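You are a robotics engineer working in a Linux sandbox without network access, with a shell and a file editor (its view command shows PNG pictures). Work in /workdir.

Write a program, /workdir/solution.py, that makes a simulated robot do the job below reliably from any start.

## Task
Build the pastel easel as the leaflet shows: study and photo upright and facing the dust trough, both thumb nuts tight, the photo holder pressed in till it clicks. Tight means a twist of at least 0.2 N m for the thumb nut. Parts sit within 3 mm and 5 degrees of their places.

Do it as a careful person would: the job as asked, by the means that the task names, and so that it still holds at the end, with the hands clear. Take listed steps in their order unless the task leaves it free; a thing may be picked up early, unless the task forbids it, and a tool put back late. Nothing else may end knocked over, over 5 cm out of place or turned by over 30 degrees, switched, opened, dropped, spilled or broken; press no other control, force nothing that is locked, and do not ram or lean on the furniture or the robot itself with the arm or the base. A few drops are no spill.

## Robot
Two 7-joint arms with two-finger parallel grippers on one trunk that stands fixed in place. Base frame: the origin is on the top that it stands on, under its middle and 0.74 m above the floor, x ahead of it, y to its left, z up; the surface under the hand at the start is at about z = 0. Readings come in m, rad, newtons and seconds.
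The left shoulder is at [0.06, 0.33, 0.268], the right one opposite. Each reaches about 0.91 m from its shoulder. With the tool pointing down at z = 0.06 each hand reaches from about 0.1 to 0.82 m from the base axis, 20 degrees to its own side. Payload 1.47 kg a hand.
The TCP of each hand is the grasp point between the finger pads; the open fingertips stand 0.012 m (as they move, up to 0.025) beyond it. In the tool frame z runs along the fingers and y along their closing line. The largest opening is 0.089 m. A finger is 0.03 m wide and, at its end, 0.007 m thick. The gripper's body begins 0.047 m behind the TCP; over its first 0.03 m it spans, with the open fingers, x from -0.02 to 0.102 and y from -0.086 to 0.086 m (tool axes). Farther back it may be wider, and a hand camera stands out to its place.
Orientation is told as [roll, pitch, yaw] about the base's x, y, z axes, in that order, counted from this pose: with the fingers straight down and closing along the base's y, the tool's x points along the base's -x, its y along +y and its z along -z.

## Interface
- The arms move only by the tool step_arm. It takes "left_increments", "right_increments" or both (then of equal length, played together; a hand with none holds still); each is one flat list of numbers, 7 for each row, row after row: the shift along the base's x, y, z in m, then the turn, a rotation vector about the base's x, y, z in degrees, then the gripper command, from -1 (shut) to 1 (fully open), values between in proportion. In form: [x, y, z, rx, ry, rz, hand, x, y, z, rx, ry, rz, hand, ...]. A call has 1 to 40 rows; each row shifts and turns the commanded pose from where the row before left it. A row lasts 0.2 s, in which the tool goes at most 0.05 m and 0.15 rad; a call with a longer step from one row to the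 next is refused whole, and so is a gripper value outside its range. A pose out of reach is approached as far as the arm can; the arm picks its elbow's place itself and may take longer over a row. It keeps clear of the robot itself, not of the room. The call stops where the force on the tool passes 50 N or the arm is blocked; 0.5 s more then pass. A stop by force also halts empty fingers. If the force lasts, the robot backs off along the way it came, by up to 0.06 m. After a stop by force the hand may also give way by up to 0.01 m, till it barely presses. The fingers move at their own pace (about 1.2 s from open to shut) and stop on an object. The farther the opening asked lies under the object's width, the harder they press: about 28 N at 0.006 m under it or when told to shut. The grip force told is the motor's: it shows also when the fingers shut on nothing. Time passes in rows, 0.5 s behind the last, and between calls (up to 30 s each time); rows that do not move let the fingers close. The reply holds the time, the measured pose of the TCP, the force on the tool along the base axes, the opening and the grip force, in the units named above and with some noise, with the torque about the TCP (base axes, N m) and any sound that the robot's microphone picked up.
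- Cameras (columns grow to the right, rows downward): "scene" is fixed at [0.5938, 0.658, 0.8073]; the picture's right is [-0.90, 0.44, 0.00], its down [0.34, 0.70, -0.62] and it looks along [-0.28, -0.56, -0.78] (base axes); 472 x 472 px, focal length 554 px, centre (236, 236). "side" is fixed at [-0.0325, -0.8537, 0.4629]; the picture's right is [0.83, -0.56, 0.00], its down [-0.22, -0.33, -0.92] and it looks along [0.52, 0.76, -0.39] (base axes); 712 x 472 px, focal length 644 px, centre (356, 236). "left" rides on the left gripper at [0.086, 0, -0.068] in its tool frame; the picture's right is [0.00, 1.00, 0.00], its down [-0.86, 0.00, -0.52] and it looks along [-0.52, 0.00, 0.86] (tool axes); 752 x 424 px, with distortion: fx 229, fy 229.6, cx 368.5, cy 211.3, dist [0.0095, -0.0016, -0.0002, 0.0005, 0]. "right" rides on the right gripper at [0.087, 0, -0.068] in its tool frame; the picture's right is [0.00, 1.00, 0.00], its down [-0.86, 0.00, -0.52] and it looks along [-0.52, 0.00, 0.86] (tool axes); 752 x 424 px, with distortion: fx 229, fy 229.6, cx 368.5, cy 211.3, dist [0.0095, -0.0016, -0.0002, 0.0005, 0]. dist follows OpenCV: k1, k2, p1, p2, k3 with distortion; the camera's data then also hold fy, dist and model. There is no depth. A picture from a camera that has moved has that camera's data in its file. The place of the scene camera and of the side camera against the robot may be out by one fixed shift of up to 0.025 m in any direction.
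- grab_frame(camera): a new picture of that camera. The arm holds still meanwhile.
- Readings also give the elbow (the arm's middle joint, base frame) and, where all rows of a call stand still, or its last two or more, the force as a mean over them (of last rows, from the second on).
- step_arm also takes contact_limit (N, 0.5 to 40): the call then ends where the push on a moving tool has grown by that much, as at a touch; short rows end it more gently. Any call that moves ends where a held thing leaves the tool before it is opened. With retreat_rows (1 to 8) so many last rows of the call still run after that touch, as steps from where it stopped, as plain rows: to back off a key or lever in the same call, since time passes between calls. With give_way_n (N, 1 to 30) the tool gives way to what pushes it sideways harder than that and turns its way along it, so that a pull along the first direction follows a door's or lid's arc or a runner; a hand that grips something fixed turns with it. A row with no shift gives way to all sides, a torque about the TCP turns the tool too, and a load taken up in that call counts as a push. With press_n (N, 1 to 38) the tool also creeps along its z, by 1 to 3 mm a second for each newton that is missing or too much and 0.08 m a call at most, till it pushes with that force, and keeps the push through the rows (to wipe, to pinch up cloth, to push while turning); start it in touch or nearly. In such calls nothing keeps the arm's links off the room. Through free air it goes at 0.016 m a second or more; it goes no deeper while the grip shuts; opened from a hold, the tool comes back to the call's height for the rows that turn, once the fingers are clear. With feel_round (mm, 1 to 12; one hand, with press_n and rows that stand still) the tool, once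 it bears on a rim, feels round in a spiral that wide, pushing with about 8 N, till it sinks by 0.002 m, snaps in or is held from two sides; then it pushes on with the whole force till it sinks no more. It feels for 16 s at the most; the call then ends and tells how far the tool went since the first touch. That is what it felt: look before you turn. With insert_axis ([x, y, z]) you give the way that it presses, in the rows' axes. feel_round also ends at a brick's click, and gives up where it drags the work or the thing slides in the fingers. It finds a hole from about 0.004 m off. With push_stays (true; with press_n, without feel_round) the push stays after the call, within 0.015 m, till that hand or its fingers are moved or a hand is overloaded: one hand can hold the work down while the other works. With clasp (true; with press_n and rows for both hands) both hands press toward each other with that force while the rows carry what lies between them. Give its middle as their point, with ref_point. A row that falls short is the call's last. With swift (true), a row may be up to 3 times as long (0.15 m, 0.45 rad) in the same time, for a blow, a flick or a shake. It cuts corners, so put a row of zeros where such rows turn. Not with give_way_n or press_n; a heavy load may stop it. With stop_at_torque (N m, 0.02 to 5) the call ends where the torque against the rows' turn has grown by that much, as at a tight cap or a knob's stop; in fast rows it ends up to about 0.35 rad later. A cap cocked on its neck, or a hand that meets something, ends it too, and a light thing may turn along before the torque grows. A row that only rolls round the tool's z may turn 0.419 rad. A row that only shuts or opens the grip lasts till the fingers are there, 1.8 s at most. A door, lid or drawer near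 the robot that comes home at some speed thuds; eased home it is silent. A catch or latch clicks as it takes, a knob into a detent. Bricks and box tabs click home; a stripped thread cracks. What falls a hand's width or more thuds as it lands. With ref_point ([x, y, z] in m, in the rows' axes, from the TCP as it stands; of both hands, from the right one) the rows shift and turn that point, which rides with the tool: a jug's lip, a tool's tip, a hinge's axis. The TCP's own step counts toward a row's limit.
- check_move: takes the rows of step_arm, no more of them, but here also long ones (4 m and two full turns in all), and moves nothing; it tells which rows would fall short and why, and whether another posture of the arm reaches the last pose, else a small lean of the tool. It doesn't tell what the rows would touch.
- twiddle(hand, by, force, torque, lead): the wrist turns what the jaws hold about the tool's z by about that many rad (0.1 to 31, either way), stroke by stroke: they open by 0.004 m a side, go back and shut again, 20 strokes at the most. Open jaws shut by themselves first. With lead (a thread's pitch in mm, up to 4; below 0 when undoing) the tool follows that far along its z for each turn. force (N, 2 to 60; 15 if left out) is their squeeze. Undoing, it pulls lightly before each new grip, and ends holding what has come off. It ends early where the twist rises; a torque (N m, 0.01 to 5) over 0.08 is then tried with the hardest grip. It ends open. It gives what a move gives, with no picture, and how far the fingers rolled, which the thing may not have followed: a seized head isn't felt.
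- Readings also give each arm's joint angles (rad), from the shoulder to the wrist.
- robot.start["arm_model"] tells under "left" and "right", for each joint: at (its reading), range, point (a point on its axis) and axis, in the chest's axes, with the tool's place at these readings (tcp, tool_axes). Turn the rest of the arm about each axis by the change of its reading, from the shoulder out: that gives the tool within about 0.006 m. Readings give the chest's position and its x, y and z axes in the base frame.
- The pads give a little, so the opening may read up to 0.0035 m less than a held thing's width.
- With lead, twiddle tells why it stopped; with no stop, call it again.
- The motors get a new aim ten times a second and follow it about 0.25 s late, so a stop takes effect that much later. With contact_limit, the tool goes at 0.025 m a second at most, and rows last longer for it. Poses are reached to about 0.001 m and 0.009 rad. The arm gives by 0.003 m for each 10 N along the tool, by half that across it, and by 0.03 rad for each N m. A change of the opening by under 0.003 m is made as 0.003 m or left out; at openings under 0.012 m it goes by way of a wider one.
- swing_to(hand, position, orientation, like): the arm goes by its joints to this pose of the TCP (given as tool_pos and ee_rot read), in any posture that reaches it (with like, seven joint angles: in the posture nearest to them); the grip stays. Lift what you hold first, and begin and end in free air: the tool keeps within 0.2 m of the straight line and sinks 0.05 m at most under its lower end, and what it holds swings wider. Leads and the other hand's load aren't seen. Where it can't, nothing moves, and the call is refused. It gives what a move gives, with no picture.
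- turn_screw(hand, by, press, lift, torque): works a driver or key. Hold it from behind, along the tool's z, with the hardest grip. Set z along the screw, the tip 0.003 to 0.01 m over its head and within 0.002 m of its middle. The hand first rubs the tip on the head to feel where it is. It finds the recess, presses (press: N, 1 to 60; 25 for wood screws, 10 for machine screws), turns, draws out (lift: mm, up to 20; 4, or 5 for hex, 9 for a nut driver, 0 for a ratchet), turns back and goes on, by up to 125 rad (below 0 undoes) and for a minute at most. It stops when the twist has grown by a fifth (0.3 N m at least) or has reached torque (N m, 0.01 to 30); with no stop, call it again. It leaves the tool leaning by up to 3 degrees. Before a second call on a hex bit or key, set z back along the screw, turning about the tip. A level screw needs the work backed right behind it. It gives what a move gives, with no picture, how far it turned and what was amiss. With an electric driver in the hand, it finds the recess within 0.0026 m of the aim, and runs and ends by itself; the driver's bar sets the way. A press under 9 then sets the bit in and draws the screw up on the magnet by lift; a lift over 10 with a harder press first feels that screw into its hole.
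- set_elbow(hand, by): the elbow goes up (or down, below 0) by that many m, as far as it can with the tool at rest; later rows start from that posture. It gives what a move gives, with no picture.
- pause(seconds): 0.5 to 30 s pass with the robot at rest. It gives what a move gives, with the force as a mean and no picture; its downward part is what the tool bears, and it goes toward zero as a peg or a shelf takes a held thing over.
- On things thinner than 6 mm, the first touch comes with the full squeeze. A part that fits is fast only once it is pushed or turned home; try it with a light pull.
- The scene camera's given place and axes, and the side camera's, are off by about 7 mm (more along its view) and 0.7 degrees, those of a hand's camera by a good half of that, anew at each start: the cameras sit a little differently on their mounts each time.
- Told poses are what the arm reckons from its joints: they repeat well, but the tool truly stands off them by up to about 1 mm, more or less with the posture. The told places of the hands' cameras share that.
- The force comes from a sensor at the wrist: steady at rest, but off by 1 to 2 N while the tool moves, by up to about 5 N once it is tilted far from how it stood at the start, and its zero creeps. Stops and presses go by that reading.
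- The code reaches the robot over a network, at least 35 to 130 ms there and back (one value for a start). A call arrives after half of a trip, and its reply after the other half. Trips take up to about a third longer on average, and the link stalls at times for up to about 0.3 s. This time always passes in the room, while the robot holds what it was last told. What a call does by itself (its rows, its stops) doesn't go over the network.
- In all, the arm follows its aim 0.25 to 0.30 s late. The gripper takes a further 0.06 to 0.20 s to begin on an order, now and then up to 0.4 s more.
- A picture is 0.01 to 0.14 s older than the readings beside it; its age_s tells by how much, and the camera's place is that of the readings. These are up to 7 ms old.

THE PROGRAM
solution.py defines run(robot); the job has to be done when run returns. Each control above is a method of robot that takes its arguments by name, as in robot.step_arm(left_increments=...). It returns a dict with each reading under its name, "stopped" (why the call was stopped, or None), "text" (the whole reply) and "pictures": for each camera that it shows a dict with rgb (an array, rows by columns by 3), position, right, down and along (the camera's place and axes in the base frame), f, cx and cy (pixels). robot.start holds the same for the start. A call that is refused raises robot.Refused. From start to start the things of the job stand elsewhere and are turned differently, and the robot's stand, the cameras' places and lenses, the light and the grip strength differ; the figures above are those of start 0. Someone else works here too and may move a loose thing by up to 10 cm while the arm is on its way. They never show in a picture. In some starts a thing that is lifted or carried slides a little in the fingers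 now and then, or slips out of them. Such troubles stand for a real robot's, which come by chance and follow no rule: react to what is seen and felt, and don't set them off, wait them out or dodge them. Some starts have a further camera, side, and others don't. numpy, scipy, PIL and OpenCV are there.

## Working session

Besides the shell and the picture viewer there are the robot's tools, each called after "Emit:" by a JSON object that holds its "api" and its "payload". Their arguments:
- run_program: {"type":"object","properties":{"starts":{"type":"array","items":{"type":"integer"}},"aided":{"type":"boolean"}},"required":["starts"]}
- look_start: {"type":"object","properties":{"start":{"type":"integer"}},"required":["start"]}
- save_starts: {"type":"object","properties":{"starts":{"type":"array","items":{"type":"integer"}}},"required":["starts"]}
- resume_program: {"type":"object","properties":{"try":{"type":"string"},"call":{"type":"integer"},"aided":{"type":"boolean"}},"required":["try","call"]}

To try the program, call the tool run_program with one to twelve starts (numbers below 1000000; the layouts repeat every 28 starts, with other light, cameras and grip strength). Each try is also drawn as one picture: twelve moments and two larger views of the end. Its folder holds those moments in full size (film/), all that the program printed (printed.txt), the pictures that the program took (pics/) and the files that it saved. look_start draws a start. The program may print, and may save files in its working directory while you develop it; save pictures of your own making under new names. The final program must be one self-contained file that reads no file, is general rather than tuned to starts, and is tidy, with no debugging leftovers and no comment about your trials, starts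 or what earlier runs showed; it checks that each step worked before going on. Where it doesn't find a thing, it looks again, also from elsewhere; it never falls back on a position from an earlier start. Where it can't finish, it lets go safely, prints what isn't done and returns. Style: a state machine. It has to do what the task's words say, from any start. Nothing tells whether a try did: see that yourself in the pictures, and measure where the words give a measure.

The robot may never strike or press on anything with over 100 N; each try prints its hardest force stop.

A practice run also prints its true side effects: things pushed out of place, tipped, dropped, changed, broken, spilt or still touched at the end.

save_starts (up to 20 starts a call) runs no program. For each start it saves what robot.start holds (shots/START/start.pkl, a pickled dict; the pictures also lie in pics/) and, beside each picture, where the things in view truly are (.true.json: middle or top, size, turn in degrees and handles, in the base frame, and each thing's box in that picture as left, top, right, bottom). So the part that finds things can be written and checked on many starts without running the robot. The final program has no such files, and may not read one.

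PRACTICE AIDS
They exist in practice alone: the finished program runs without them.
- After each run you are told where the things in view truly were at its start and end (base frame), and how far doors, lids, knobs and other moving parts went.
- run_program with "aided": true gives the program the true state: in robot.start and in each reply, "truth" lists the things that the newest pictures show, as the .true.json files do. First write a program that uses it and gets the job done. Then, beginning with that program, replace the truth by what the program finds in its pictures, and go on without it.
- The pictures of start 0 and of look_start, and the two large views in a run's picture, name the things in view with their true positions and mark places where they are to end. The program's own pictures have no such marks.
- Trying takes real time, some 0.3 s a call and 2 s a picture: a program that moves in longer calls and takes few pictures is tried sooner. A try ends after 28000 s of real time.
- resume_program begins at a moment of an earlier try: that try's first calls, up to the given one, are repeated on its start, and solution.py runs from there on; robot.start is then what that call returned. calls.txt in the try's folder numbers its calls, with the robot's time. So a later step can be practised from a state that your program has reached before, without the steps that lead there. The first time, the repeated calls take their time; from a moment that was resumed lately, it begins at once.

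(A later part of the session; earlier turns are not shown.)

Emit:
{"api": "run_program", "payload": {"starts": [0,1,3,5,6,8,9,16,19,20,24,26], "aided": true}}

```text
start 0: the program crashed; ended at 798 s after 474 calls; force stops 0; side effects: easel stick is still touched; picture: runs/018_start0/film.png
truly, at the start (base frame, m): easel base middle [0.267, -0.001, 0.015], turned -135.0 degrees; grooved post middle [0.385, 0.362, 0.104], turned -90.0 degrees; hand rest fork middle [0.32, 0.362, 0.046], turned -90.0 degrees; grooved post middle [0.385, 0.302, 0.104], turned 90.0 degrees; hand rest fork middle [0.32, 0.312, 0.046], turned -90.0 degrees; mounted sunset study middle [0.456, 0.287, 0.066], turned -90.0 degrees; ledge rail middle [0.308, -0.234, 0.026], turned 22.0 degrees; top rail middle [0.329, -0.287, 0.019], turned 22.0 degrees; small photo card middle [0.406, 0.229, 0.044], turned -90.0 degrees; dust trough middle [0.351, -0.343, 0.023], turned 22.0 degrees; red hand rest stick middle [0.372, -0.396, 0.018], turned 22.0 degrees; thumb nut middle [0.315, 0.257, 0.033], turned -90.0 degrees; thumb nut middle [0.315, 0.207, 0.033], turned -90.0 degrees; photo holder middle [0.354, 0.438, 0.008], turned -12.0 degrees; grey batten rest middle [0.339, -0.313, 0.009], turned -68.0 degrees; grey parts stand middle [0.38, 0.287, 0.017], turned -90.0 degrees
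truly, at the end (base frame, m): easel base middle [0.267, -0.001, 0.015], turned -135.0 degrees; grooved post middle [0.364, 0.045, 0.108], turned -136.0 degrees; hand rest fork middle [0.318, 0.125, 0.05], turned -135.0 degrees; grooved post middle [0.219, -0.098, 0.108], turned 44.0 degrees; hand rest fork middle [0.139, -0.05, 0.05], turned 45.0 degrees; mounted sunset study middle [0.292, -0.027, 0.118], turned -135.0 degrees; ledge rail middle [0.292, -0.026, 0.044], turned 45.0 degrees; top rail middle [0.291, -0.026, 0.187], turned 45.0 degrees; small photo card middle [0.292, -0.026, 0.231], turned -136.0 degrees; dust trough middle [0.261, 0.005, 0.035], turned 45.0 degrees; red hand rest stick middle [0.205, 0.07, 0.063], turned 42.0 degrees; thumb nut middle [0.315, 0.257, 0.033], turned -90.0 degrees; thumb nut middle [0.315, 0.207, 0.033], turned -90.0 degrees; photo holder middle [0.291, -0.026, 0.2], turned 44.0 degrees; grey parts stand middle [0.38, 0.287, 0.017], turned -90.0 degrees; grey batten rest middle [0.34, -0.314, 0.009], turned -68.0 degrees
Traceback (most recent call last):
  File "solution.py", line 6, in run
    job.run()
    ~~~~~~~^^
  File "/workdir/easel.py", line 1061, in run
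    state = getattr(self, state.name.lower())()
  File "/workdir/easel.py", line 1375, in aim
    self.refine(self.easel(0.25), views[-1:], [part])
    ~~~~~~~~~~~^^^^^^^^^^^^^^^^^^^^^^^^^^^^^^^^^^^^^^
  File "/workdir/easel.py", line 1237, in refine
    self.show(' '.join(bodies), list(bodies.values()), views)
    ~~~~~~~~~^^^^^^^^^^^^^^^^^^^^^^^^^^^^^^^^^^^^^^^^^^^^^^^^
  File "/workdir/dev.py", line 74, in show
    self.note(f'  fit {self.n}',*[f'\n      {"*" if b.held else " "}{nm:7s} sup {b.support:.2f} n {b.count:3.0f} off {np.round(fo(b.freedoms[0].offset),1)} {self.err(nm,b,views[-1])}' for nm,b in zip(names,bodies)])
                                                                                                                                                             ~~~~~~~~^^^^^^^^^^^^^^^^
  File "/workdir/dev.py", line 69, in err
    return f"err {np.round((m-t['centre'])@R/MM,1)} yaw {wrap(2*(heading(w)-t['yaw']*DEG))/2/DEG:.1f} tilt {math.acos(min(1,w[2,2]))/DEG:.1f}/{t['tilt']}"
                                                                                                            ~~~~~~~~~^^^^^^^^^^^^^^^
ValueError: math domain error

start 1: the program crashed; ended at 774 s after 450 calls; force stops 0; side effects: easel stick is still touched; picture: runs/018_start1/film.png
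truly, at the start (base frame, m): easel base middle [0.313, -0.005, 0.015], turned -31.0 degrees; grooved post middle [0.402, 0.359, 0.104], turned -95.0 degrees; hand rest fork middle [0.337, 0.364, 0.046], turned -95.0 degrees; grooved post middle [0.397, 0.299, 0.104], turned 85.0 degrees; hand rest fork middle [0.333, 0.314, 0.046], turned -95.0 degrees; mounted sunset study middle [0.466, 0.278, 0.066], turned -95.0 degrees; ledge rail middle [0.317, -0.251, 0.026], turned 26.0 degrees; top rail middle [0.342, -0.303, 0.019], turned 26.0 degrees; small photo card middle [0.411, 0.224, 0.044], turned -95.0 degrees; dust trough middle [0.368, -0.357, 0.023], turned 26.0 degrees; red hand rest stick middle [0.393, -0.408, 0.018], turned 26.0 degrees; thumb nut middle [0.323, 0.26, 0.033], turned -95.0 degrees; thumb nut middle [0.319, 0.21, 0.033], turned -95.0 degrees; photo holder middle [0.282, 0.455, 0.008], turned 73.0 degrees; grey batten rest middle [0.354, -0.328, 0.009], turned -64.0 degrees; easel leaflet middle [0.649, -0.106, 0.133], turned -90.0 degrees
truly, at the end (base frame, m): easel base middle [0.313, -0.005, 0.015], turned -31.0 degrees; grooved post middle [0.419, -0.028, 0.108], turned 149.0 degrees; hand rest fork middle [0.178, 0.013, 0.05], turned 149.0 degrees; grooved post middle [0.244, 0.078, 0.108], turned -31.0 degrees; hand rest fork middle [0.392, -0.116, 0.05], turned 149.0 degrees; mounted sunset study middle [0.333, 0.025, 0.118], turned -31.0 degrees; ledge rail middle [0.331, 0.025, 0.044], turned 149.0 degrees; top rail middle [0.332, 0.025, 0.187], turned -31.0 degrees; small photo card middle [0.331, 0.025, 0.231], turned -31.0 degrees; dust trough middle [0.309, -0.012, 0.035], turned 149.0 degrees; red hand rest stick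 middle [0.262, -0.046, 0.063], turned 163.0 degrees; thumb nut middle [0.324, 0.26, 0.033], turned -95.0 degrees; thumb nut middle [0.32, 0.21, 0.033], turned -95.0 degrees; photo holder middle [0.332, 0.025, 0.2], turned -32.0 degrees; grey batten rest middle [0.354, -0.329, 0.009], turned -64.0 degrees; grey parts stand middle [0.392, 0.284, 0.017], turned -95.0 degrees
Traceback (most recent call last):
  File "solution.py", line 6, in run
    job.run()
    ~~~~~~~^^
  File "/workdir/easel.py", line 1061, in run
    state = getattr(self, state.name.lower())()
  File "/workdir/easel.py", line 1375, in aim
    self.refine(self.easel(0.25), views[-1:], [part])
    ~~~~~~~~~~~^^^^^^^^^^^^^^^^^^^^^^^^^^^^^^^^^^^^^^
  File "/workdir/easel.py", line 1237, in refine
    self.show(' '.join(bodies), list(bodies.values()), views)
    ~~~~~~~~~^^^^^^^^^^^^^^^^^^^^^^^^^^^^^^^^^^^^^^^^^^^^^^^^
  File "/workdir/dev.py", line 74, in show
    self.note(f'  fit {self.n}',*[f'\n      {"*" if b.held else " "}{nm:7s} sup {b.support:.2f} n {b.count:3.0f} off {np.round(fo(b.freedoms[0].offset),1)} {self.err(nm,b,views[-1])}' for nm,b in zip(names,bodies)])
                                                                                                                                                             ~~~~~~~~^^^^^^^^^^^^^^^^
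  File "/workdir/dev.py", line 69, in err
    return f"err {np.round((m-t['centre'])@R/MM,1)} yaw {wrap(2*(heading(w)-t['yaw']*DEG))/2/DEG:.1f} tilt {math.acos(min(1,w[2,2]))/DEG:.1f}/{t['tilt']}"
                                                                                                            ~~~~~~~~~^^^^^^^^^^^^^^^
ValueError: math domain error

start 3: the program ran to its end; ended at 734 s after 421 calls; force stops 0; side effects: none; picture: runs/018_start3/film.png
truly, at the start (base frame, m): easel base middle [0.257, 0.056, 0.015], turned -6.0 degrees; grooved post middle [0.437, 0.487, 0.104], turned -101.0 degrees; hand rest fork middle [0.373, 0.499, 0.046], turned -101.0 degrees; grooved post middle [0.425, 0.428, 0.104], turned 79.0 degrees; hand rest fork middle [0.364, 0.45, 0.046], turned -101.0 degrees; mounted sunset study middle [0.492, 0.4, 0.066], turned -101.0 degrees; ledge rail middle [0.325, -0.101, 0.026], turned -5.0 degrees; top rail middle [0.32, -0.158, 0.019], turned -5.0 degrees; small photo card middle [0.432, 0.353, 0.044], turned -101.0 degrees; dust trough middle [0.32, -0.351, 0.011], turned 176.0 degrees; red hand rest stick middle [0.31, -0.275, 0.018], turned -5.0 degrees; thumb nut middle [0.348, 0.397, 0.033], turned -101.0 degrees; thumb nut middle [0.339, 0.348, 0.033], turned -101.0 degrees; photo holder middle [0.291, 0.245, 0.008], turned 46.0 degrees; grey batten rest middle [0.318, -0.186, 0.009], turned -95.0 degrees; grey parts stand middle [0.418, 0.414, 0.017], turned -101.0 degrees
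truly, at the end (base frame, m): easel base middle [0.257, 0.056, 0.015], turned -6.0 degrees; grooved post middle [0.16, 0.102, 0.108], turned -7.0 degrees; hand rest fork middle [0.376, -0.013, 0.05], turned 173.0 degrees; grooved post middle [0.363, 0.079, 0.108], turned 174.0 degrees; hand rest fork middle [0.127, 0.015, 0.05], turned 174.0 degrees; mounted sunset study middle [0.262, 0.09, 0.118], turned -6.0 degrees; ledge rail middle [0.261, 0.09, 0.044], turned -7.0 degrees; top rail middle [0.262, 0.09, 0.187], turned -6.0 degrees; small photo card middle [0.263, 0.089, 0.231], turned -6.0 degrees; dust trough middle [0.257, 0.047, 0.035], turned -6.0 degrees; red hand rest stick middle [0.252, 0.0, 0.081], turned 174.0 degrees; thumb nut middle [0.349, 0.397, 0.033], turned -101.0 degrees; thumb nut middle [0.339, 0.348, 0.033], turned -101.0 degrees; photo holder middle [0.262, 0.09, 0.199], turned -7.0 degrees; light switch rocker middle [0.735, 0.7, 0.453], turned to 7.0 degrees (shut -7.0, open 7.0)
truly, parts that move: light switch rocker turns from -7 (shut) to 7 (open) degrees: 7 at the start, 7 to 7 on the way, 7 at the end

start 5: the program ran to its end; ended at 783 s after 456 calls; force stops 0; side effects: none; picture: runs/018_start5/film.png
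truly, at the start (base frame, m): easel base middle [0.225, -0.102, 0.015], turned 68.0 degrees; grooved post middle [0.377, 0.31, 0.104], turned -100.0 degrees; hand rest fork middle [0.313, 0.321, 0.046], turned -100.0 degrees; grooved post middle [0.367, 0.251, 0.104], turned 80.0 degrees; hand rest fork middle [0.305, 0.272, 0.046], turned -100.0 degrees; mounted sunset study middle [0.434, 0.225, 0.066], turned -100.0 degrees; ledge rail middle [0.431, -0.356, 0.026], turned -26.0 degrees; top rail middle [0.405, -0.407, 0.019], turned -26.0 degrees; small photo card middle [0.376, 0.176, 0.044], turned -100.0 degrees; dust trough middle [0.379, -0.461, 0.023], turned -26.0 degrees; red hand rest stick middle [0.354, -0.512, 0.018], turned -26.0 degrees; thumb nut middle [0.291, 0.219, 0.033], turned -100.0 degrees; thumb nut middle [0.282, 0.169, 0.033], turned -100.0 degrees; photo holder middle [0.516, 0.106, 0.008], turned -121.0 degrees; grey batten rest middle [0.393, -0.432, 0.009], turned -116.0 degrees; grey parts stand middle [0.36, 0.237, 0.017], turned -100.0 degrees
truly, at the end (base frame, m): easel base middle [0.225, -0.102, 0.015], turned 68.0 degrees; grooved post middle [0.232, 0.005, 0.108], turned -113.0 degrees; hand rest fork middle [0.303, -0.264, 0.013], turned -68.0 degrees; grooved post middle [0.153, -0.183, 0.108], turned 67.0 degrees; hand rest fork middle [0.324, -0.007, 0.05], turned -112.0 degrees; mounted sunset study middle [0.192, -0.09, 0.118], turned 67.0 degrees; ledge rail middle [0.192, -0.089, 0.044], turned 68.0 degrees; top rail middle [0.193, -0.089, 0.187], turned 67.0 degrees; small photo card middle [0.192, -0.088, 0.231], turned 68.0 degrees; dust trough middle [0.233, -0.105, 0.035], turned -112.0 degrees; red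 hand rest stick middle [0.348, -0.158, 0.006], turned 53.0 degrees; thumb nut middle [0.291, 0.218, 0.033], turned -100.0 degrees; thumb nut middle [0.283, 0.169, 0.033], turned -100.0 degrees; photo holder middle [0.193, -0.089, 0.2], turned -112.0 degrees; small yellow bottle middle [0.299, -0.62, 0.056], turned -75.0 degrees; small teal bottle middle [0.38, -0.62, 0.056], turned -105.0 degrees

start 6: the program ran to its end; ended at 945 s after 511 calls; force stops 0; side effects: none; picture: runs/018_start6/film.png
truly, at the start (base frame, m): easel base middle [0.293, 0.033, 0.015], turned -17.0 degrees; grooved post middle [0.271, 0.374, 0.104], turned -80.0 degrees; hand rest fork middle [0.207, 0.363, 0.046], turned -80.0 degrees; grooved post middle [0.281, 0.315, 0.104], turned 93.0 degrees; hand rest fork middle [0.215, 0.314, 0.046], turned -80.0 degrees; mounted sunset study middle [0.353, 0.312, 0.066], turned -80.0 degrees; ledge rail middle [0.334, -0.161, 0.026], turned 19.0 degrees; top rail middle [0.352, -0.214, 0.019], turned 19.0 degrees; small photo card middle [0.314, 0.246, 0.044], turned -80.0 degrees; dust trough middle [0.372, -0.271, 0.023], turned 19.0 degrees; red hand rest stick middle [0.391, -0.325, 0.018], turned 19.0 degrees; thumb nut middle [0.22, 0.259, 0.033], turned -80.0 degrees; thumb nut middle [0.228, 0.209, 0.033], turned -80.0 degrees; photo holder middle [0.408, 0.493, 0.008], turned 157.0 degrees; small red bottle middle [0.46, -0.47, 0.056], turned -90.0 degrees; easel leaflet middle [0.631, 0.099, 0.133], turned -93.0 degrees
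truly, at the end (base frame, m): easel base middle [0.293, 0.033, 0.015], turned -17.0 degrees; grooved post middle [0.206, 0.096, 0.108], turned -17.0 degrees; hand rest fork middle [0.158, 0.018, 0.05], turned 163.0 degrees; grooved post middle [0.401, 0.036, 0.108], turned 162.0 degrees; hand rest fork middle [0.215, 0.314, 0.046], turned -80.0 degrees; mounted sunset study middle [0.305, 0.066, 0.118], turned -17.0 degrees; ledge rail middle [0.304, 0.066, 0.044], turned 163.0 degrees; top rail middle [0.305, 0.066, 0.187], turned 163.0 degrees; small photo card middle [0.305, 0.066, 0.231], turned -17.0 degrees; dust trough middle [0.291, 0.024, 0.035], turned 163.0 degrees; red hand rest stick middle [0.391, -0.325, 0.018], turned 19.0 degrees; thumb nut middle [0.22, 0.258, 0.033], turned -80.0 degrees; thumb nut middle [0.228, 0.209, 0.033], turned -80.0 degrees; photo holder middle [0.305, 0.066, 0.2], turned 163.0 degrees; red spray head middle [0.3, -0.545, 0.008], turned -90.0 degrees; yellow spray head middle [0.37, -0.545, 0.008], turned -90.0 degrees

start 8: the program ran to its end; ended at 838 s after 490 calls; force stops 1, the hardest at 50 N; side effects: none; picture: runs/018_start8/film.png
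truly, at the start (base frame, m): easel base middle [0.314, 0.001, 0.015], turned -48.0 degrees; grooved post middle [0.346, 0.4, 0.104], turned -109.0 degrees; hand rest fork middle [0.284, 0.421, 0.046], turned -109.0 degrees; grooved post middle [0.327, 0.344, 0.104], turned 71.0 degrees; hand rest fork middle [0.268, 0.374, 0.046], turned -109.0 degrees; mounted sunset study middle [0.389, 0.307, 0.066], turned -109.0 degrees; ledge rail middle [0.466, -0.225, 0.026], turned -6.0 degrees; top rail middle [0.46, -0.282, 0.019], turned -6.0 degrees; small photo card middle [0.323, 0.268, 0.044], turned -109.0 degrees; dust trough middle [0.455, -0.341, 0.023], turned -6.0 degrees; red hand rest stick middle [0.449, -0.398, 0.018], turned -6.0 degrees; thumb nut middle [0.246, 0.323, 0.033], turned -109.0 degrees; thumb nut middle [0.23, 0.276, 0.033], turned -109.0 degrees; photo holder middle [0.522, 0.171, 0.008], turned -114.0 degrees; easel leaflet middle [0.635, 0.092, 0.133], turned -95.0 degrees; grey parts stand middle [0.317, 0.331, 0.017], turned -109.0 degrees
truly, at the end (base frame, m): easel base middle [0.314, 0.001, 0.015], turned -48.0 degrees; grooved post middle [0.408, -0.052, 0.108], turned 132.0 degrees; hand rest fork middle [0.357, -0.129, 0.05], turned 132.0 degrees; grooved post middle [0.272, 0.1, 0.108], turned -48.0 degrees; hand rest fork middle [0.189, 0.058, 0.05], turned 131.0 degrees; mounted sunset study middle [0.341, 0.024, 0.118], turned -48.0 degrees; ledge rail middle [0.34, 0.024, 0.044], turned 132.0 degrees; top rail middle [0.341, 0.024, 0.187], turned -49.0 degrees; small photo card middle [0.342, 0.025, 0.231], turned -48.0 degrees; dust trough middle [0.308, -0.005, 0.035], turned 132.0 degrees; red hand rest stick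 middle [0.257, -0.049, 0.036], turned 133.0 degrees; thumb nut middle [0.246, 0.323, 0.033], turned -109.0 degrees; thumb nut middle [0.23, 0.276, 0.033], turned -109.0 degrees; photo holder middle [0.341, 0.024, 0.2], turned 133.0 degrees; red spray head middle [0.3, -0.595, 0.008], turned -90.0 degrees; small yellow bottle middle [0.3, -0.52, 0.056], turned -75.0 degrees

start 9: the program ran to its end; ended at 821 s after 485 calls; force stops 0; side effects: none; picture: runs/018_start9/film.png
truly, at the start (base frame, m): easel base middle [0.323, -0.074, 0.015], turned 150.0 degrees; grooved post middle [0.375, 0.302, 0.104], turned -94.0 degrees; hand rest fork middle [0.31, 0.307, 0.046], turned -94.0 degrees; grooved post middle [0.37, 0.243, 0.104], turned 86.0 degrees; hand rest fork middle [0.306, 0.258, 0.046], turned -94.0 degrees; mounted sunset study middle [0.439, 0.222, 0.066], turned -94.0 degrees; ledge rail middle [0.349, -0.308, 0.026], turned 21.0 degrees; top rail middle [0.37, -0.361, 0.019], turned 21.0 degrees; small photo card middle [0.385, 0.168, 0.044], turned -94.0 degrees; dust trough middle [0.391, -0.417, 0.023], turned 21.0 degrees; red hand rest stick middle [0.412, -0.47, 0.018], turned 21.0 degrees; thumb nut middle [0.297, 0.203, 0.033], turned -94.0 degrees; thumb nut middle [0.293, 0.153, 0.033], turned -94.0 degrees; photo holder middle [0.228, 0.125, 0.008], turned -143.0 degrees; grey batten rest middle [0.38, -0.387, 0.009], turned -69.0 degrees; small red bottle middle [0.46, -0.57, 0.056], turned -90.0 degrees
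truly, at the end (base frame, m): easel base middle [0.323, -0.074, 0.015], turned 150.0 degrees; grooved post middle [0.394, -0.156, 0.108], turned 150.0 degrees; hand rest fork middle [0.243, 0.037, 0.05], turned 150.0 degrees; grooved post middle [0.218, -0.053, 0.108], turned -30.0 degrees; hand rest fork middle [0.459, -0.089, 0.05], turned -30.0 degrees; mounted sunset study middle [0.306, -0.105, 0.118], turned 150.0 degrees; ledge rail middle [0.307, -0.104, 0.044], turned -30.0 degrees; top rail middle [0.306, -0.105, 0.187], turned -30.0 degrees; small photo card middle [0.306, -0.105, 0.231], turned 150.0 degrees; dust trough middle [0.327, -0.066, 0.035], turned 150.0 degrees; red hand rest stick middle [0.345, -0.028, 0.086], turned 148.0 degrees; thumb nut middle [0.297, 0.203, 0.033], turned -94.0 degrees; thumb nut middle [0.293, 0.153, 0.033], turned -94.0 degrees; photo holder middle [0.306, -0.105, 0.2], turned -29.0 degrees; easel leaflet middle [0.623, -0.016, 0.133], turned -88.0 degrees

start 16: the program ran to its end; ended at 590 s after 337 calls; force stops 0; side effects: none; picture: runs/018_start16/film.png
truly, at the start (base frame, m): easel base middle [0.269, 0.085, 0.015], turned 19.0 degrees; grooved post middle [0.3, 0.454, 0.104], turned -91.0 degrees; hand rest fork middle [0.235, 0.455, 0.046], turned -91.0 degrees; grooved post middle [0.299, 0.394, 0.104], turned 89.0 degrees; hand rest fork middle [0.234, 0.405, 0.046], turned -91.0 degrees; mounted sunset study middle [0.369, 0.377, 0.066], turned -91.0 degrees; ledge rail middle [0.344, -0.099, 0.014], turned 174.0 degrees; top rail middle [0.425, -0.241, 0.019], turned 13.0 degrees; small photo card middle [0.318, 0.32, 0.044], turned -91.0 degrees; dust trough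 middle [0.438, -0.299, 0.023], turned 13.0 degrees; red hand rest stick middle [0.45, -0.355, 0.018], turned 13.0 degrees; thumb nut middle [0.228, 0.351, 0.033], turned -91.0 degrees; thumb nut middle [0.227, 0.301, 0.033], turned -91.0 degrees; photo holder middle [0.187, 0.456, 0.008], turned -84.0 degrees; easel leaflet middle [0.566, 0.1, 0.133], turned -86.0 degrees; grey batten rest middle [0.431, -0.268, 0.009], turned -77.0 degrees
truly, at the end (base frame, m): easel base middle [0.269, 0.085, 0.015], turned 19.0 degrees; grooved post middle [0.161, 0.086, 0.108], turned 19.0 degrees; hand rest fork middle [0.235, 0.455, 0.046], turned -91.0 degrees; grooved post middle [0.354, 0.151, 0.108], turned -161.0 degrees; hand rest fork middle [0.234, 0.405, 0.046], turned -91.0 degrees; mounted sunset study middle [0.258, 0.118, 0.118], turned 18.0 degrees; ledge rail middle [0.257, 0.118, 0.044], turned 18.0 degrees; top rail middle [0.257, 0.118, 0.187], turned -161.0 degrees; small photo card middle [0.317, 0.32, 0.044], turned -91.0 degrees; dust trough middle [0.438, -0.299, 0.023], turned 13.0 degrees; red hand rest stick middle [0.45, -0.355, 0.018], turned 13.0 degrees; thumb nut middle [0.228, 0.351, 0.033], turned -91.0 degrees; thumb nut middle [0.227, 0.301, 0.033], turned -91.0 degrees; photo holder middle [0.187, 0.456, 0.008], turned -84.0 degrees; sprayer leaflet middle [0.583, -0.74, 0.133], turned -90.0 degrees; yellow spray head middle [0.32, -0.545, 0.008], turned -90.0 degrees
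truly, parts that move: light switch rocker turns from -7 (shut) to 7 (open) degrees: 7 at the start, 7 to 7 on the way, 7 at the end

start 19: the program ran to its end; ended at 838 s after 503 calls; force stops 3, the hardest at 65 N; side effects: easel fork0 is still touched; picture: runs/018_start19/film.png
truly, at the start (base frame, m): easel base middle [0.28, 0.0, 0.015], turned 153.0 degrees; grooved post middle [0.397, 0.391, 0.104], turned -110.0 degrees; hand rest fork middle [0.336, 0.413, 0.046], turned -110.0 degrees; grooved post middle [0.377, 0.334, 0.104], turned 70.0 degrees; hand rest fork middle [0.319, 0.366, 0.046], turned -110.0 degrees; mounted sunset study middle [0.438, 0.296, 0.066], turned -110.0 degrees; ledge rail middle [0.393, -0.215, 0.026], turned -18.0 degrees; top rail middle [0.375, -0.27, 0.019], turned -18.0 degrees; small photo card middle [0.372, 0.259, 0.044], turned -110.0 degrees; dust trough middle [0.356, -0.326, 0.023], turned -18.0 degrees; red hand rest stick middle [0.338, -0.381, 0.018], turned -18.0 degrees; thumb nut middle [0.296, 0.316, 0.033], turned -110.0 degrees; thumb nut middle [0.279, 0.269, 0.033], turned -110.0 degrees; photo holder middle [0.516, 0.026, 0.008], turned -119.0 degrees; grey parts stand middle [0.367, 0.322, 0.017], turned -110.0 degrees; easel leaflet middle [0.643, 0.0, 0.133], turned -90.0 degrees
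truly, at the end (base frame, m): easel base middle [0.276, -0.031, 0.015], turned 150.0 degrees; grooved post middle [0.344, -0.115, 0.109], turned 150.0 degrees; hand rest fork middle [0.295, 0.738, 0.34], turned -161.0 degrees; grooved post middle [0.167, -0.013, 0.109], turned -30.0 degrees; hand rest fork middle [0.318, 0.366, 0.046], turned -110.0 degrees; mounted sunset study middle [0.255, -0.064, 0.118], turned 150.0 degrees; ledge rail middle [0.258, -0.062, 0.044], turned 150.0 degrees; top rail middle [0.242, -0.096, 0.175], turned 168.0 degrees; small photo card middle [0.232, -0.103, 0.218], turned 169.0 degrees; dust trough middle [0.28, -0.025, 0.035], turned -30.0 degrees; red hand rest stick middle [0.338, -0.381, 0.018], turned -18.0 degrees; thumb nut middle [0.295, 0.316, 0.033], turned -110.0 degrees; thumb nut middle [0.278, 0.269, 0.033], turned -110.0 degrees; photo holder middle [0.24, -0.098, 0.187], turned -11.0 degrees; red spray head middle [0.3, -0.595, 0.008], turned -90.0 degrees; small yellow bottle middle [0.3, -0.52, 0.056], turned -75.0 degrees

start 20: the program ran to its end; ended at 776 s after 447 calls; force stops 0; side effects: none; picture: runs/018_start20/film.png
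truly, at the start (base frame, m): easel base middle [0.264, -0.12, 0.015], turned -179.0 degrees; grooved post middle [0.386, 0.283, 0.104], turned -90.0 degrees; hand rest fork middle [0.321, 0.284, 0.046], turned -90.0 degrees; grooved post middle [0.385, 0.223, 0.104], turned 90.0 degrees; hand rest fork middle [0.32, 0.234, 0.046], turned -90.0 degrees; mounted sunset study middle [0.456, 0.208, 0.066], turned -90.0 degrees; ledge rail middle [0.43, -0.252, 0.014], turned 4.0 degrees; top rail middle [0.279, -0.4, 0.019], turned -29.0 degrees; small photo card middle [0.406, 0.15, 0.044], turned -90.0 degrees; dust trough middle [0.25, -0.452, 0.023], turned -29.0 degrees; red hand rest stick middle [0.223, -0.502, 0.018], turned -29.0 degrees; thumb nut middle [0.315, 0.179, 0.033], turned -90.0 degrees; thumb nut middle [0.315, 0.129, 0.033], turned -90.0 degrees; photo holder middle [0.38, 0.056, 0.008], turned 39.0 degrees; easel leaflet middle [0.643, -0.08, 0.133], turned -89.0 degrees; grey parts stand middle [0.38, 0.208, 0.017], turned -90.0 degrees
truly, at the end (base frame, m): easel base middle [0.264, -0.12, 0.015], turned -179.0 degrees; grooved post middle [0.366, -0.153, 0.108], turned -178.0 degrees; hand rest fork middle [0.137, -0.068, 0.05], turned 1.0 degrees; grooved post middle [0.162, -0.158, 0.108], turned 1.0 degrees; hand rest fork middle [0.388, -0.062, 0.05], turned -1.0 degrees; mounted sunset study middle [0.264, -0.156, 0.118], turned -179.0 degrees; ledge rail middle [0.264, -0.155, 0.044], turned -178.0 degrees; top rail middle [0.264, -0.155, 0.187], turned -179.0 degrees; small photo card middle [0.263, -0.155, 0.231], turned -179.0 degrees; dust trough middle [0.263, -0.111, 0.035], turned 1.0 degrees; red hand rest stick middle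 [0.259, -0.041, 0.045], turned 170.0 degrees; thumb nut middle [0.315, 0.179, 0.033], turned -90.0 degrees; thumb nut middle [0.315, 0.129, 0.033], turned -90.0 degrees; photo holder middle [0.264, -0.155, 0.2], turned 1.0 degrees

start 24: the program ran to its end; ended at 605 s after 421 calls; force stops 0; side effects: none; picture: runs/018_start24/film.png
truly, at the start (base frame, m): easel base middle [0.255, 0.095, 0.015], turned -166.0 degrees; grooved post middle [0.325, 0.455, 0.104], turned -87.0 degrees; hand rest fork middle [0.26, 0.451, 0.046], turned -87.0 degrees; grooved post middle [0.329, 0.395, 0.104], turned 93.0 degrees; hand rest fork middle [0.263, 0.401, 0.046], turned -87.0 degrees; mounted sunset study middle [0.4, 0.384, 0.066], turned -87.0 degrees; ledge rail middle [0.333, -0.13, 0.026], turned -172.0 degrees; top rail middle [0.458, 0.131, 0.007], turned -87.0 degrees; small photo card middle [0.353, 0.323, 0.044], turned -87.0 degrees; dust trough middle [0.365, -0.247, 0.023], turned 7.0 degrees; red hand rest stick middle [0.371, -0.304, 0.018], turned 7.0 degrees; thumb nut middle [0.261, 0.346, 0.033], turned -87.0 degrees; thumb nut middle [0.264, 0.296, 0.033], turned -87.0 degrees; photo holder middle [0.19, 0.422, 0.008], turned -35.0 degrees; grey parts stand middle [0.324, 0.38, 0.017], turned -87.0 degrees; easel leaflet middle [0.593, 0.1, 0.133], turned -90.0 degrees
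truly, at the end (base frame, m): easel base middle [0.255, 0.095, 0.015], turned -166.0 degrees; grooved post middle [0.363, 0.086, 0.108], turned -165.0 degrees; hand rest fork middle [0.26, 0.451, 0.046], turned -87.0 degrees; grooved post middle [0.164, 0.036, 0.108], turned 14.0 degrees; hand rest fork middle [0.263, 0.401, 0.046], turned -87.0 degrees; mounted sunset study middle [0.264, 0.061, 0.118], turned -166.0 degrees; ledge rail middle [0.264, 0.061, 0.044], turned -166.0 degrees; top rail middle [0.263, 0.062, 0.187], turned 14.0 degrees; small photo card middle [0.353, 0.323, 0.044], turned -87.0 degrees; dust trough middle [0.365, -0.247, 0.023], turned 7.0 degrees; red hand rest stick middle [0.371, -0.304, 0.018], turned 7.0 degrees; thumb nut middle [0.261, 0.346, 0.033], turned -87.0 degrees; thumb nut middle [0.264, 0.296, 0.033], turned -87.0 degrees; photo holder middle [0.19, 0.422, 0.008], turned -35.0 degrees; pump stand middle [0.33, -0.958, 0.046], turned 0.0 degrees; sprayer leaflet middle [0.583, -0.69, 0.133], turned -90.0 degrees

start 26: the program ran to its end; ended at 764 s after 476 calls; force stops 4, the hardest at 68 N; side effects: none; picture: runs/018_start26/film.png
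truly, at the start (base frame, m): easel base middle [0.327, 0.215, 0.015], turned 163.0 degrees; grooved post middle [0.391, 0.604, 0.104], turned -82.0 degrees; hand rest fork middle [0.326, 0.595, 0.046], turned -82.0 degrees; grooved post middle [0.399, 0.545, 0.104], turned 98.0 degrees; hand rest fork middle [0.334, 0.545, 0.046], turned -82.0 degrees; mounted sunset study middle [0.471, 0.54, 0.066], turned -82.0 degrees; ledge rail middle [0.301, 0.013, 0.026], turned 153.0 degrees; top rail middle [0.293, -0.051, 0.019], turned -27.0 degrees; small photo card middle [0.43, 0.476, 0.044], turned -82.0 degrees; dust trough middle [0.266, -0.105, 0.023], turned -27.0 degrees; red hand rest stick middle [0.241, -0.156, 0.018], turned -27.0 degrees; thumb nut middle [0.337, 0.49, 0.033], turned -82.0 degrees; thumb nut middle [0.344, 0.441, 0.033], turned -82.0 degrees; photo holder middle [0.291, 0.511, 0.008], turned -4.0 degrees; grey batten rest middle [0.281, -0.076, 0.009], turned -117.0 degrees; grey parts stand middle [0.397, 0.529, 0.017], turned -82.0 degrees
truly, at the end (base frame, m): easel base middle [0.327, 0.215, 0.015], turned 163.0 degrees; grooved post middle [0.415, 0.151, 0.108], turned 163.0 degrees; hand rest fork middle [0.326, 0.595, 0.046], turned -82.0 degrees; grooved post middle [0.22, 0.211, 0.108], turned -17.0 degrees; hand rest fork middle [0.334, 0.545, 0.046], turned -82.0 degrees; mounted sunset study middle [0.317, 0.18, 0.118], turned 163.0 degrees; ledge rail middle [0.318, 0.18, 0.044], turned 163.0 degrees; top rail middle [0.318, 0.181, 0.187], turned 163.0 degrees; small photo card middle [0.43, 0.476, 0.044], turned -82.0 degrees; dust trough middle [0.266, -0.105, 0.023], turned -27.0 degrees; red hand rest stick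 middle [0.241, -0.156, 0.018], turned -27.0 degrees; thumb nut middle [0.337, 0.49, 0.033], turned -82.0 degrees; thumb nut middle [0.344, 0.441, 0.033], turned -82.0 degrees; photo holder middle [0.516, 0.321, 0.008], turned 49.0 degrees; pump stand middle [0.38, -0.858, 0.046], turned 0.0 degrees; grey parts stand middle [0.397, 0.529, 0.017], turned -82.0 degrees
```

```bash
cd /workdir && for s in 0 1 3 5 6 8 9 16 19 20 24 26; do echo "--- $s"; grep -hE "SETBACK|SLID|SEEN|BANNED|UNWIND|STOPPED|squared|CLICKED" runs/018_start$s/log.txt | sed 's/the force on the tool changed by as much as was asked.*/TOUCH/; s/(the readings.*//; s/np.float64//g' | cut -c1-150 | head -22; done
```

```text
--- 0
[304]    slide [-1.6 24.   9. ] gain 0.11 of 0.42 SLID
[315]    squared [-1.  0.  0.]
[510] CLICKED True
[758] SETBACK AIM stopped in row 13 (right hand): TOUCH
[764]    slide [ 0.8 -0.8  3.5] gain 0.02 of 0.30 SLID
[767] SETBACK AIM stopped in row 8 (right hand): TOUCH
[773] SETBACK AIM the arm fell short
[779] SETBACK AIM the arm fell short
[785] SETBACK AIM the arm fell short
[794] SETBACK AIM stopped in row 2 (right hand): TOUCH
--- 1
[466] CLICKED True
[548]    slide [0.8 6.4 0. ] gain 0.09 of 0.83 SLID
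[560]    squared [-0.4  0.   0. ]
[684]    slide [-1.6  4.8  0. ] gain 0.10 of 0.49 SLID
[687]    slide [-1.6  4.8  0. ] gain 0.10 of 0.50 SLID
[753]    slide [ 0.  13.6  1. ] gain 0.06 of 0.33 SLID
[760] SETBACK INSERT the arm fell short
[770]    slide [0.  9.6 0. ] gain 0.02 of 0.30 SLID
[774]    slide [0.  8.8 0. ] gain 0.01 of 0.30 SLID
--- 3
[140]    slide [-1.6 21.6  0. ] gain 0.25 of 0.62 SLID
[142]    slide [-2.4 21.6  0. ] gain 0.22 of 0.62 SLID
[466] CLICKED True
[712] UNWIND
[712] UNWIND
[712] SETBACK CHECK there is no way to the pose
[715] UNWIND
[715] UNWIND
[715] SETBACK CHECK there is no way to the pose
[718] UNWIND
[718] UNWIND
[718] SETBACK CHECK there is no way to the pose
[720] UNWIND
[720] UNWIND
[720] SETBACK CHECK there is no way to the pose
[723] UNWIND
[723] UNWIND
[723] SETBACK CHECK there is no way to the pose
[726] UNWIND
[726] UNWIND
[726] SETBACK CHECK there is no way to the pose
[729] UNWIND
--- 5
[470] CLICKED True
[490]    STOPPED stopped in row 5 (left hand): the held thing left the tool; the commanded pose is now the measured one
[492] SETBACK AIM the photo has left the fingers
[510] SEEN small photo card [0.375, 0.175, 0.044] -99.0 1 expected ((0.3672254953084799), (0.13578649461200812), (0.10633085146384255))
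[648]    slide [-0.8 18.4  9. ] gain 0.17 of 0.38 SLID
[650]    slide [-0.8 14.4  6. ] gain 0.13 of 0.40 SLID
--- 6
[474] CLICKED True
[650] SETBACK INSERT the fork 1 does not go in
[688] SETBACK INSERT the fork 1 does not go in
[711] SETBACK PLAN there is no way to hold the fork 2
[735] SEEN hand rest fork [0.158, 0.018, 0.05] 163.0 0 expected ((0.21669455665469084), (0.3133513380179365), (0.046000000000000006))
[735] SEEN hand rest fork [0.215, 0.314, 0.046] -80.0 0 expected ((0.21669455665469084), (0.3133513380179365), (0.046000000000000006))
[737] SETBACK PLAN there is no way to hold the fork 2
[764] SEEN hand rest fork [0.158, 0.018, 0.05] 163.0 0 expected ((0.215), (0.314), (0.046))
[764] SEEN hand rest fork [0.215, 0.314, 0.046] -80.0 0 expected ((0.215), (0.314), (0.046))
[764] SETBACK PLAN there is no way to hold the fork 2
[792] SEEN hand rest fork [0.158, 0.018, 0.05] 163.0 0 expected ((0.215), (0.314), (0.046))
[792] SEEN hand rest fork [0.215, 0.314, 0.046] -80.0 0 expected ((0.215), (0.314), (0.046))
[792] SETBACK PLAN there is no way to hold the fork 2
[820] SEEN hand rest fork [0.158, 0.018, 0.05] 163.0 0 expected ((0.215), (0.314), (0.046))
[820] SEEN hand rest fork [0.215, 0.314, 0.046] -80.0 0 expected ((0.215), (0.314), (0.046))
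[820] SETBACK PLAN there is no way to hold the fork 2
[848] SEEN hand rest fork [0.158, 0.018, 0.05] 163.0 0 expected ((0.215), (0.314), (0.046))
[848] SEEN hand rest fork [0.215, 0.314, 0.046] -80.0 0 expected ((0.215), (0.314), (0.046))
[848] SETBACK PLAN there is no way to hold the fork 2
[876] SEEN hand rest fork [0.158, 0.018, 0.05] 163.0 0 expected ((0.215), (0.314), (0.046))
[876] SEEN hand rest fork [0.215, 0.314, 0.046] -80.0 0 expected ((0.215), (0.314), (0.046))
[876] SETBACK PLAN there is no way to hold the fork 2
--- 8
[442] SETBACK GRASP the holder is not between the fingers
[459] SEEN photo holder [0.47, 0.254, 0.008] -105.0 90 expected ((0.5215352883213007), (0.1714742299233464), (0.007934513328287377))
[469] BANNED
[530]    slide [0.8 4.  0. ] gain 0.01 of 0.42 SLID
[532]    slide [0.8 3.2 0. ] gain 0.01 of 0.41 SLID
[554]    STOPPED stopped in row 26 (left hand): the force on the tool passed its limit at 50 N 
[561] CLICKED True
--- 9
[441] SETBACK GRASP stopped in row 9 (left hand): TOUCH
[457] SEEN photo holder [0.505, 0.037, 0.008] -130.0 90 expected ((0.5159183332560342), (0.03447862170937081), (0.007966836692767293))
[482]    slide [ 0.  0. -5.] gain 0.01 of 0.82 SLID
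[485]    slide [ 0.  0. -5.] gain 0.01 of 0.81 SLID
[530] CLICKED True
[798] UNWIND
[798] UNWIND
[798] SETBACK CHECK there is no way to the pose
[801] UNWIND
[801] UNWIND
[801] SETBACK CHECK there is no way to the pose
[804] UNWIND
[804] UNWIND
[804] SETBACK CHECK there is no way to the pose
[806] UNWIND
[806] UNWIND
[806] SETBACK CHECK there is no way to the pose
[809] UNWIND
[809] UNWIND
[809] SETBACK CHECK there is no way to the pose
[812] UNWIND
[812] UNWIND
--- 16
[416] UNWIND
[420] SETBACK APPROACH there is no way to the pose
[436] SEEN photo holder [0.187, 0.456, 0.008] -84.0 90 expected ((0.187), (0.456), (0.008))
[436] SETBACK PLAN there is no way to hold the holder
[457] SEEN photo holder [0.187, 0.456, 0.008] -84.0 90 expected ((0.187), (0.456), (0.008))
[457] SETBACK PLAN there is no way to hold the holder
[478] SEEN photo holder [0.187, 0.456, 0.008] -84.0 90 expected ((0.187), (0.456), (0.008))
[478] SETBACK PLAN there is no way to hold the holder
[499] SEEN photo holder [0.187, 0.456, 0.008] -84.0 90 expected ((0.187), (0.456), (0.008))
[499] SETBACK PLAN there is no way to hold the holder
[520] SEEN photo holder [0.187, 0.456, 0.008] -84.0 90 expected ((0.187), (0.456), (0.008))
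[520] SETBACK PLAN there is no way to hold the holder
[541] SEEN photo holder [0.187, 0.456, 0.008] -84.0 90 expected ((0.187), (0.456), (0.008))
[541] SETBACK PLAN there is no way to hold the holder
[562] SEEN photo holder [0.187, 0.456, 0.008] -84.0 90 expected ((0.187), (0.456), (0.008))
[562] SETBACK PLAN there is no way to hold the holder
[583] SEEN photo holder [0.187, 0.456, 0.008] -84.0 90 expected ((0.187), (0.456), (0.008))
[583] SETBACK PLAN there is no way to hold the holder
--- 19
[422] SETBACK INSERT the rail does not go in
[436]    squared [0.8 0.  0. ]
[557] CLICKED True
[729] SETBACK INSERT the fork 1 does not go in
[773] SETBACK INSERT the fork 1 does not go in
[788] SETBACK INSERT the arm fell short
[802] SETBACK AIM stopped in row 13 (left hand): TOUCH
[809]    slide [-2.4  2.4 -0.5] gain 0.00 of 0.59 SLID
[810] SETBACK AIM stopped in row 3 (left hand): TOUCH
[820] SETBACK AIM the arm fell short
[821]    STOPPED stopped in row 10 (left hand): the force on the tool passed its limit at 61 N 
[824] SETBACK AIM stopped in row 10 (left hand): the force on the tool passed its limit at 61 N 
[825]    STOPPED stopped in row 5 (left hand): the force on the tool passed its limit at 65 N 
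[827] SETBACK AIM stopped in row 5 (left hand): the force on the tool passed its limit at 65 N 
[828]    STOPPED stopped in row 4 (left hand): the force on the tool passed its limit at 65 N 
[830] SETBACK AIM stopped in row 4 (left hand): the force on the tool passed its limit at 65 N 
--- 20
[480] CLICKED True
[507]    slide [ 1.6  2.4 14. ] gain 0.17 of 0.28 SLID
[518]    squared [0.5 0.  0. ]
[682]    slide [ 0.  17.6  7. ] gain 0.09 of 0.37 SLID
[754] UNWIND
[754] UNWIND
[754] SETBACK CHECK there is no way to the pose
[756] UNWIND
[756] UNWIND
[756] SETBACK CHECK there is no way to the pose
[759] UNWIND
[759] UNWIND
[759] SETBACK CHECK there is no way to the pose
[762] UNWIND
[762] UNWIND
[762] SETBACK CHECK there is no way to the pose
[765] UNWIND
[765] UNWIND
[765] SETBACK CHECK there is no way to the pose
[768] UNWIND
[768] UNWIND
[768] SETBACK CHECK there is no way to the pose
--- 24
[406] UNWIND
[410] SETBACK APPROACH there is no way to the pose
[424] SEEN photo holder [0.19, 0.422, 0.008] -35.0 90 expected ((0.19), (0.422), (0.008))
[429] UNWIND
[432] SETBACK APPROACH there is no way to the pose
[448] SEEN photo holder [0.19, 0.422, 0.008] -35.0 90 expected ((0.19), (0.422), (0.008))
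[453] UNWIND
[456] SETBACK APPROACH there is no way to the pose
[471] SEEN photo holder [0.19, 0.422, 0.008] -35.0 90 expected ((0.19), (0.422), (0.008))
[477] UNWIND
[480] SETBACK APPROACH there is no way to the pose
[495] SEEN photo holder [0.19, 0.422, 0.008] -35.0 90 expected ((0.19), (0.422), (0.008))
[501] UNWIND
[504] SETBACK APPROACH there is no way to the pose
[520] SEEN photo holder [0.19, 0.422, 0.008] -35.0 90 expected ((0.19), (0.422), (0.008))
[525] UNWIND
[528] SETBACK APPROACH there is no way to the pose
[543] SEEN photo holder [0.19, 0.422, 0.008] -35.0 90 expected ((0.19), (0.422), (0.008))
[548] UNWIND
[552] SETBACK APPROACH there is no way to the pose
[567] SEEN photo holder [0.19, 0.422, 0.008] -35.0 90 expected ((0.19), (0.422), (0.008))
[573] UNWIND
--- 26
[172] SETBACK INSERT the post 1 does not go in
[178]    slide [-0.8  4.  -1.5] gain 0.14 of 0.76 SLID
[181]    slide [-0.8  4.  -1.5] gain 0.09 of 0.71 SLID
[486] SEEN photo holder [0.516, 0.321, 0.008] 49.0 90 expected ((0.5156709300383521), (0.3447822526751358), (0.00799065368839732))
[496]    STOPPED stopped in row 2 (left hand): the force on the tool passed its limit at 60 N 
[496] SETBACK APPROACH stopped in row 2 (left hand): the force on the tool passed its limit at 60 N 
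[514] SEEN photo holder [0.516, 0.321, 0.008] 49.0 90 expected ((0.516), (0.321), (0.008))
[524]    STOPPED stopped in row 2 (left hand): the force on the tool passed its limit at 61 N 
[525] SETBACK APPROACH stopped in row 2 (left hand): the force on the tool passed its limit at 61 N 
[542] SEEN photo holder [0.516, 0.321, 0.008] 49.0 90 expected ((0.516), (0.321), (0.008))
[547]    STOPPED stopped in row 17 (left hand): the force on the tool passed its limit at 68 N 
[552] SETBACK APPROACH stopped in row 17 (left hand): the force on the tool passed its limit at 68 N 
[570] SEEN photo holder [0.516, 0.321, 0.008] 49.0 90 expected ((0.516), (0.321), (0.008))
[587] SETBACK GRASP stopped in row 2 (left hand): TOUCH
[610] SEEN photo holder [0.516, 0.321, 0.008] 49.0 90 expected ((0.5164467524162255), (0.32015778194948225), (0.007960382208503215))
[622] SETBACK APPROACH the arm fell short
[644] SEEN photo holder [0.516, 0.321, 0.008] 49.0 90 expected ((0.516), (0.321), (0.008))
[655] SETBACK APPROACH the arm fell short
[678] SEEN photo holder [0.516, 0.321, 0.008] 49.0 90 expected ((0.516), (0.321), (0.008))
[689] SETBACK APPROACH the arm fell short
[712] SEEN photo holder [0.516, 0.321, 0.008] 49.0 90 expected ((0.516), (0.321), (0.008))
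[728] SETBACK GRASP the arm fell short
```

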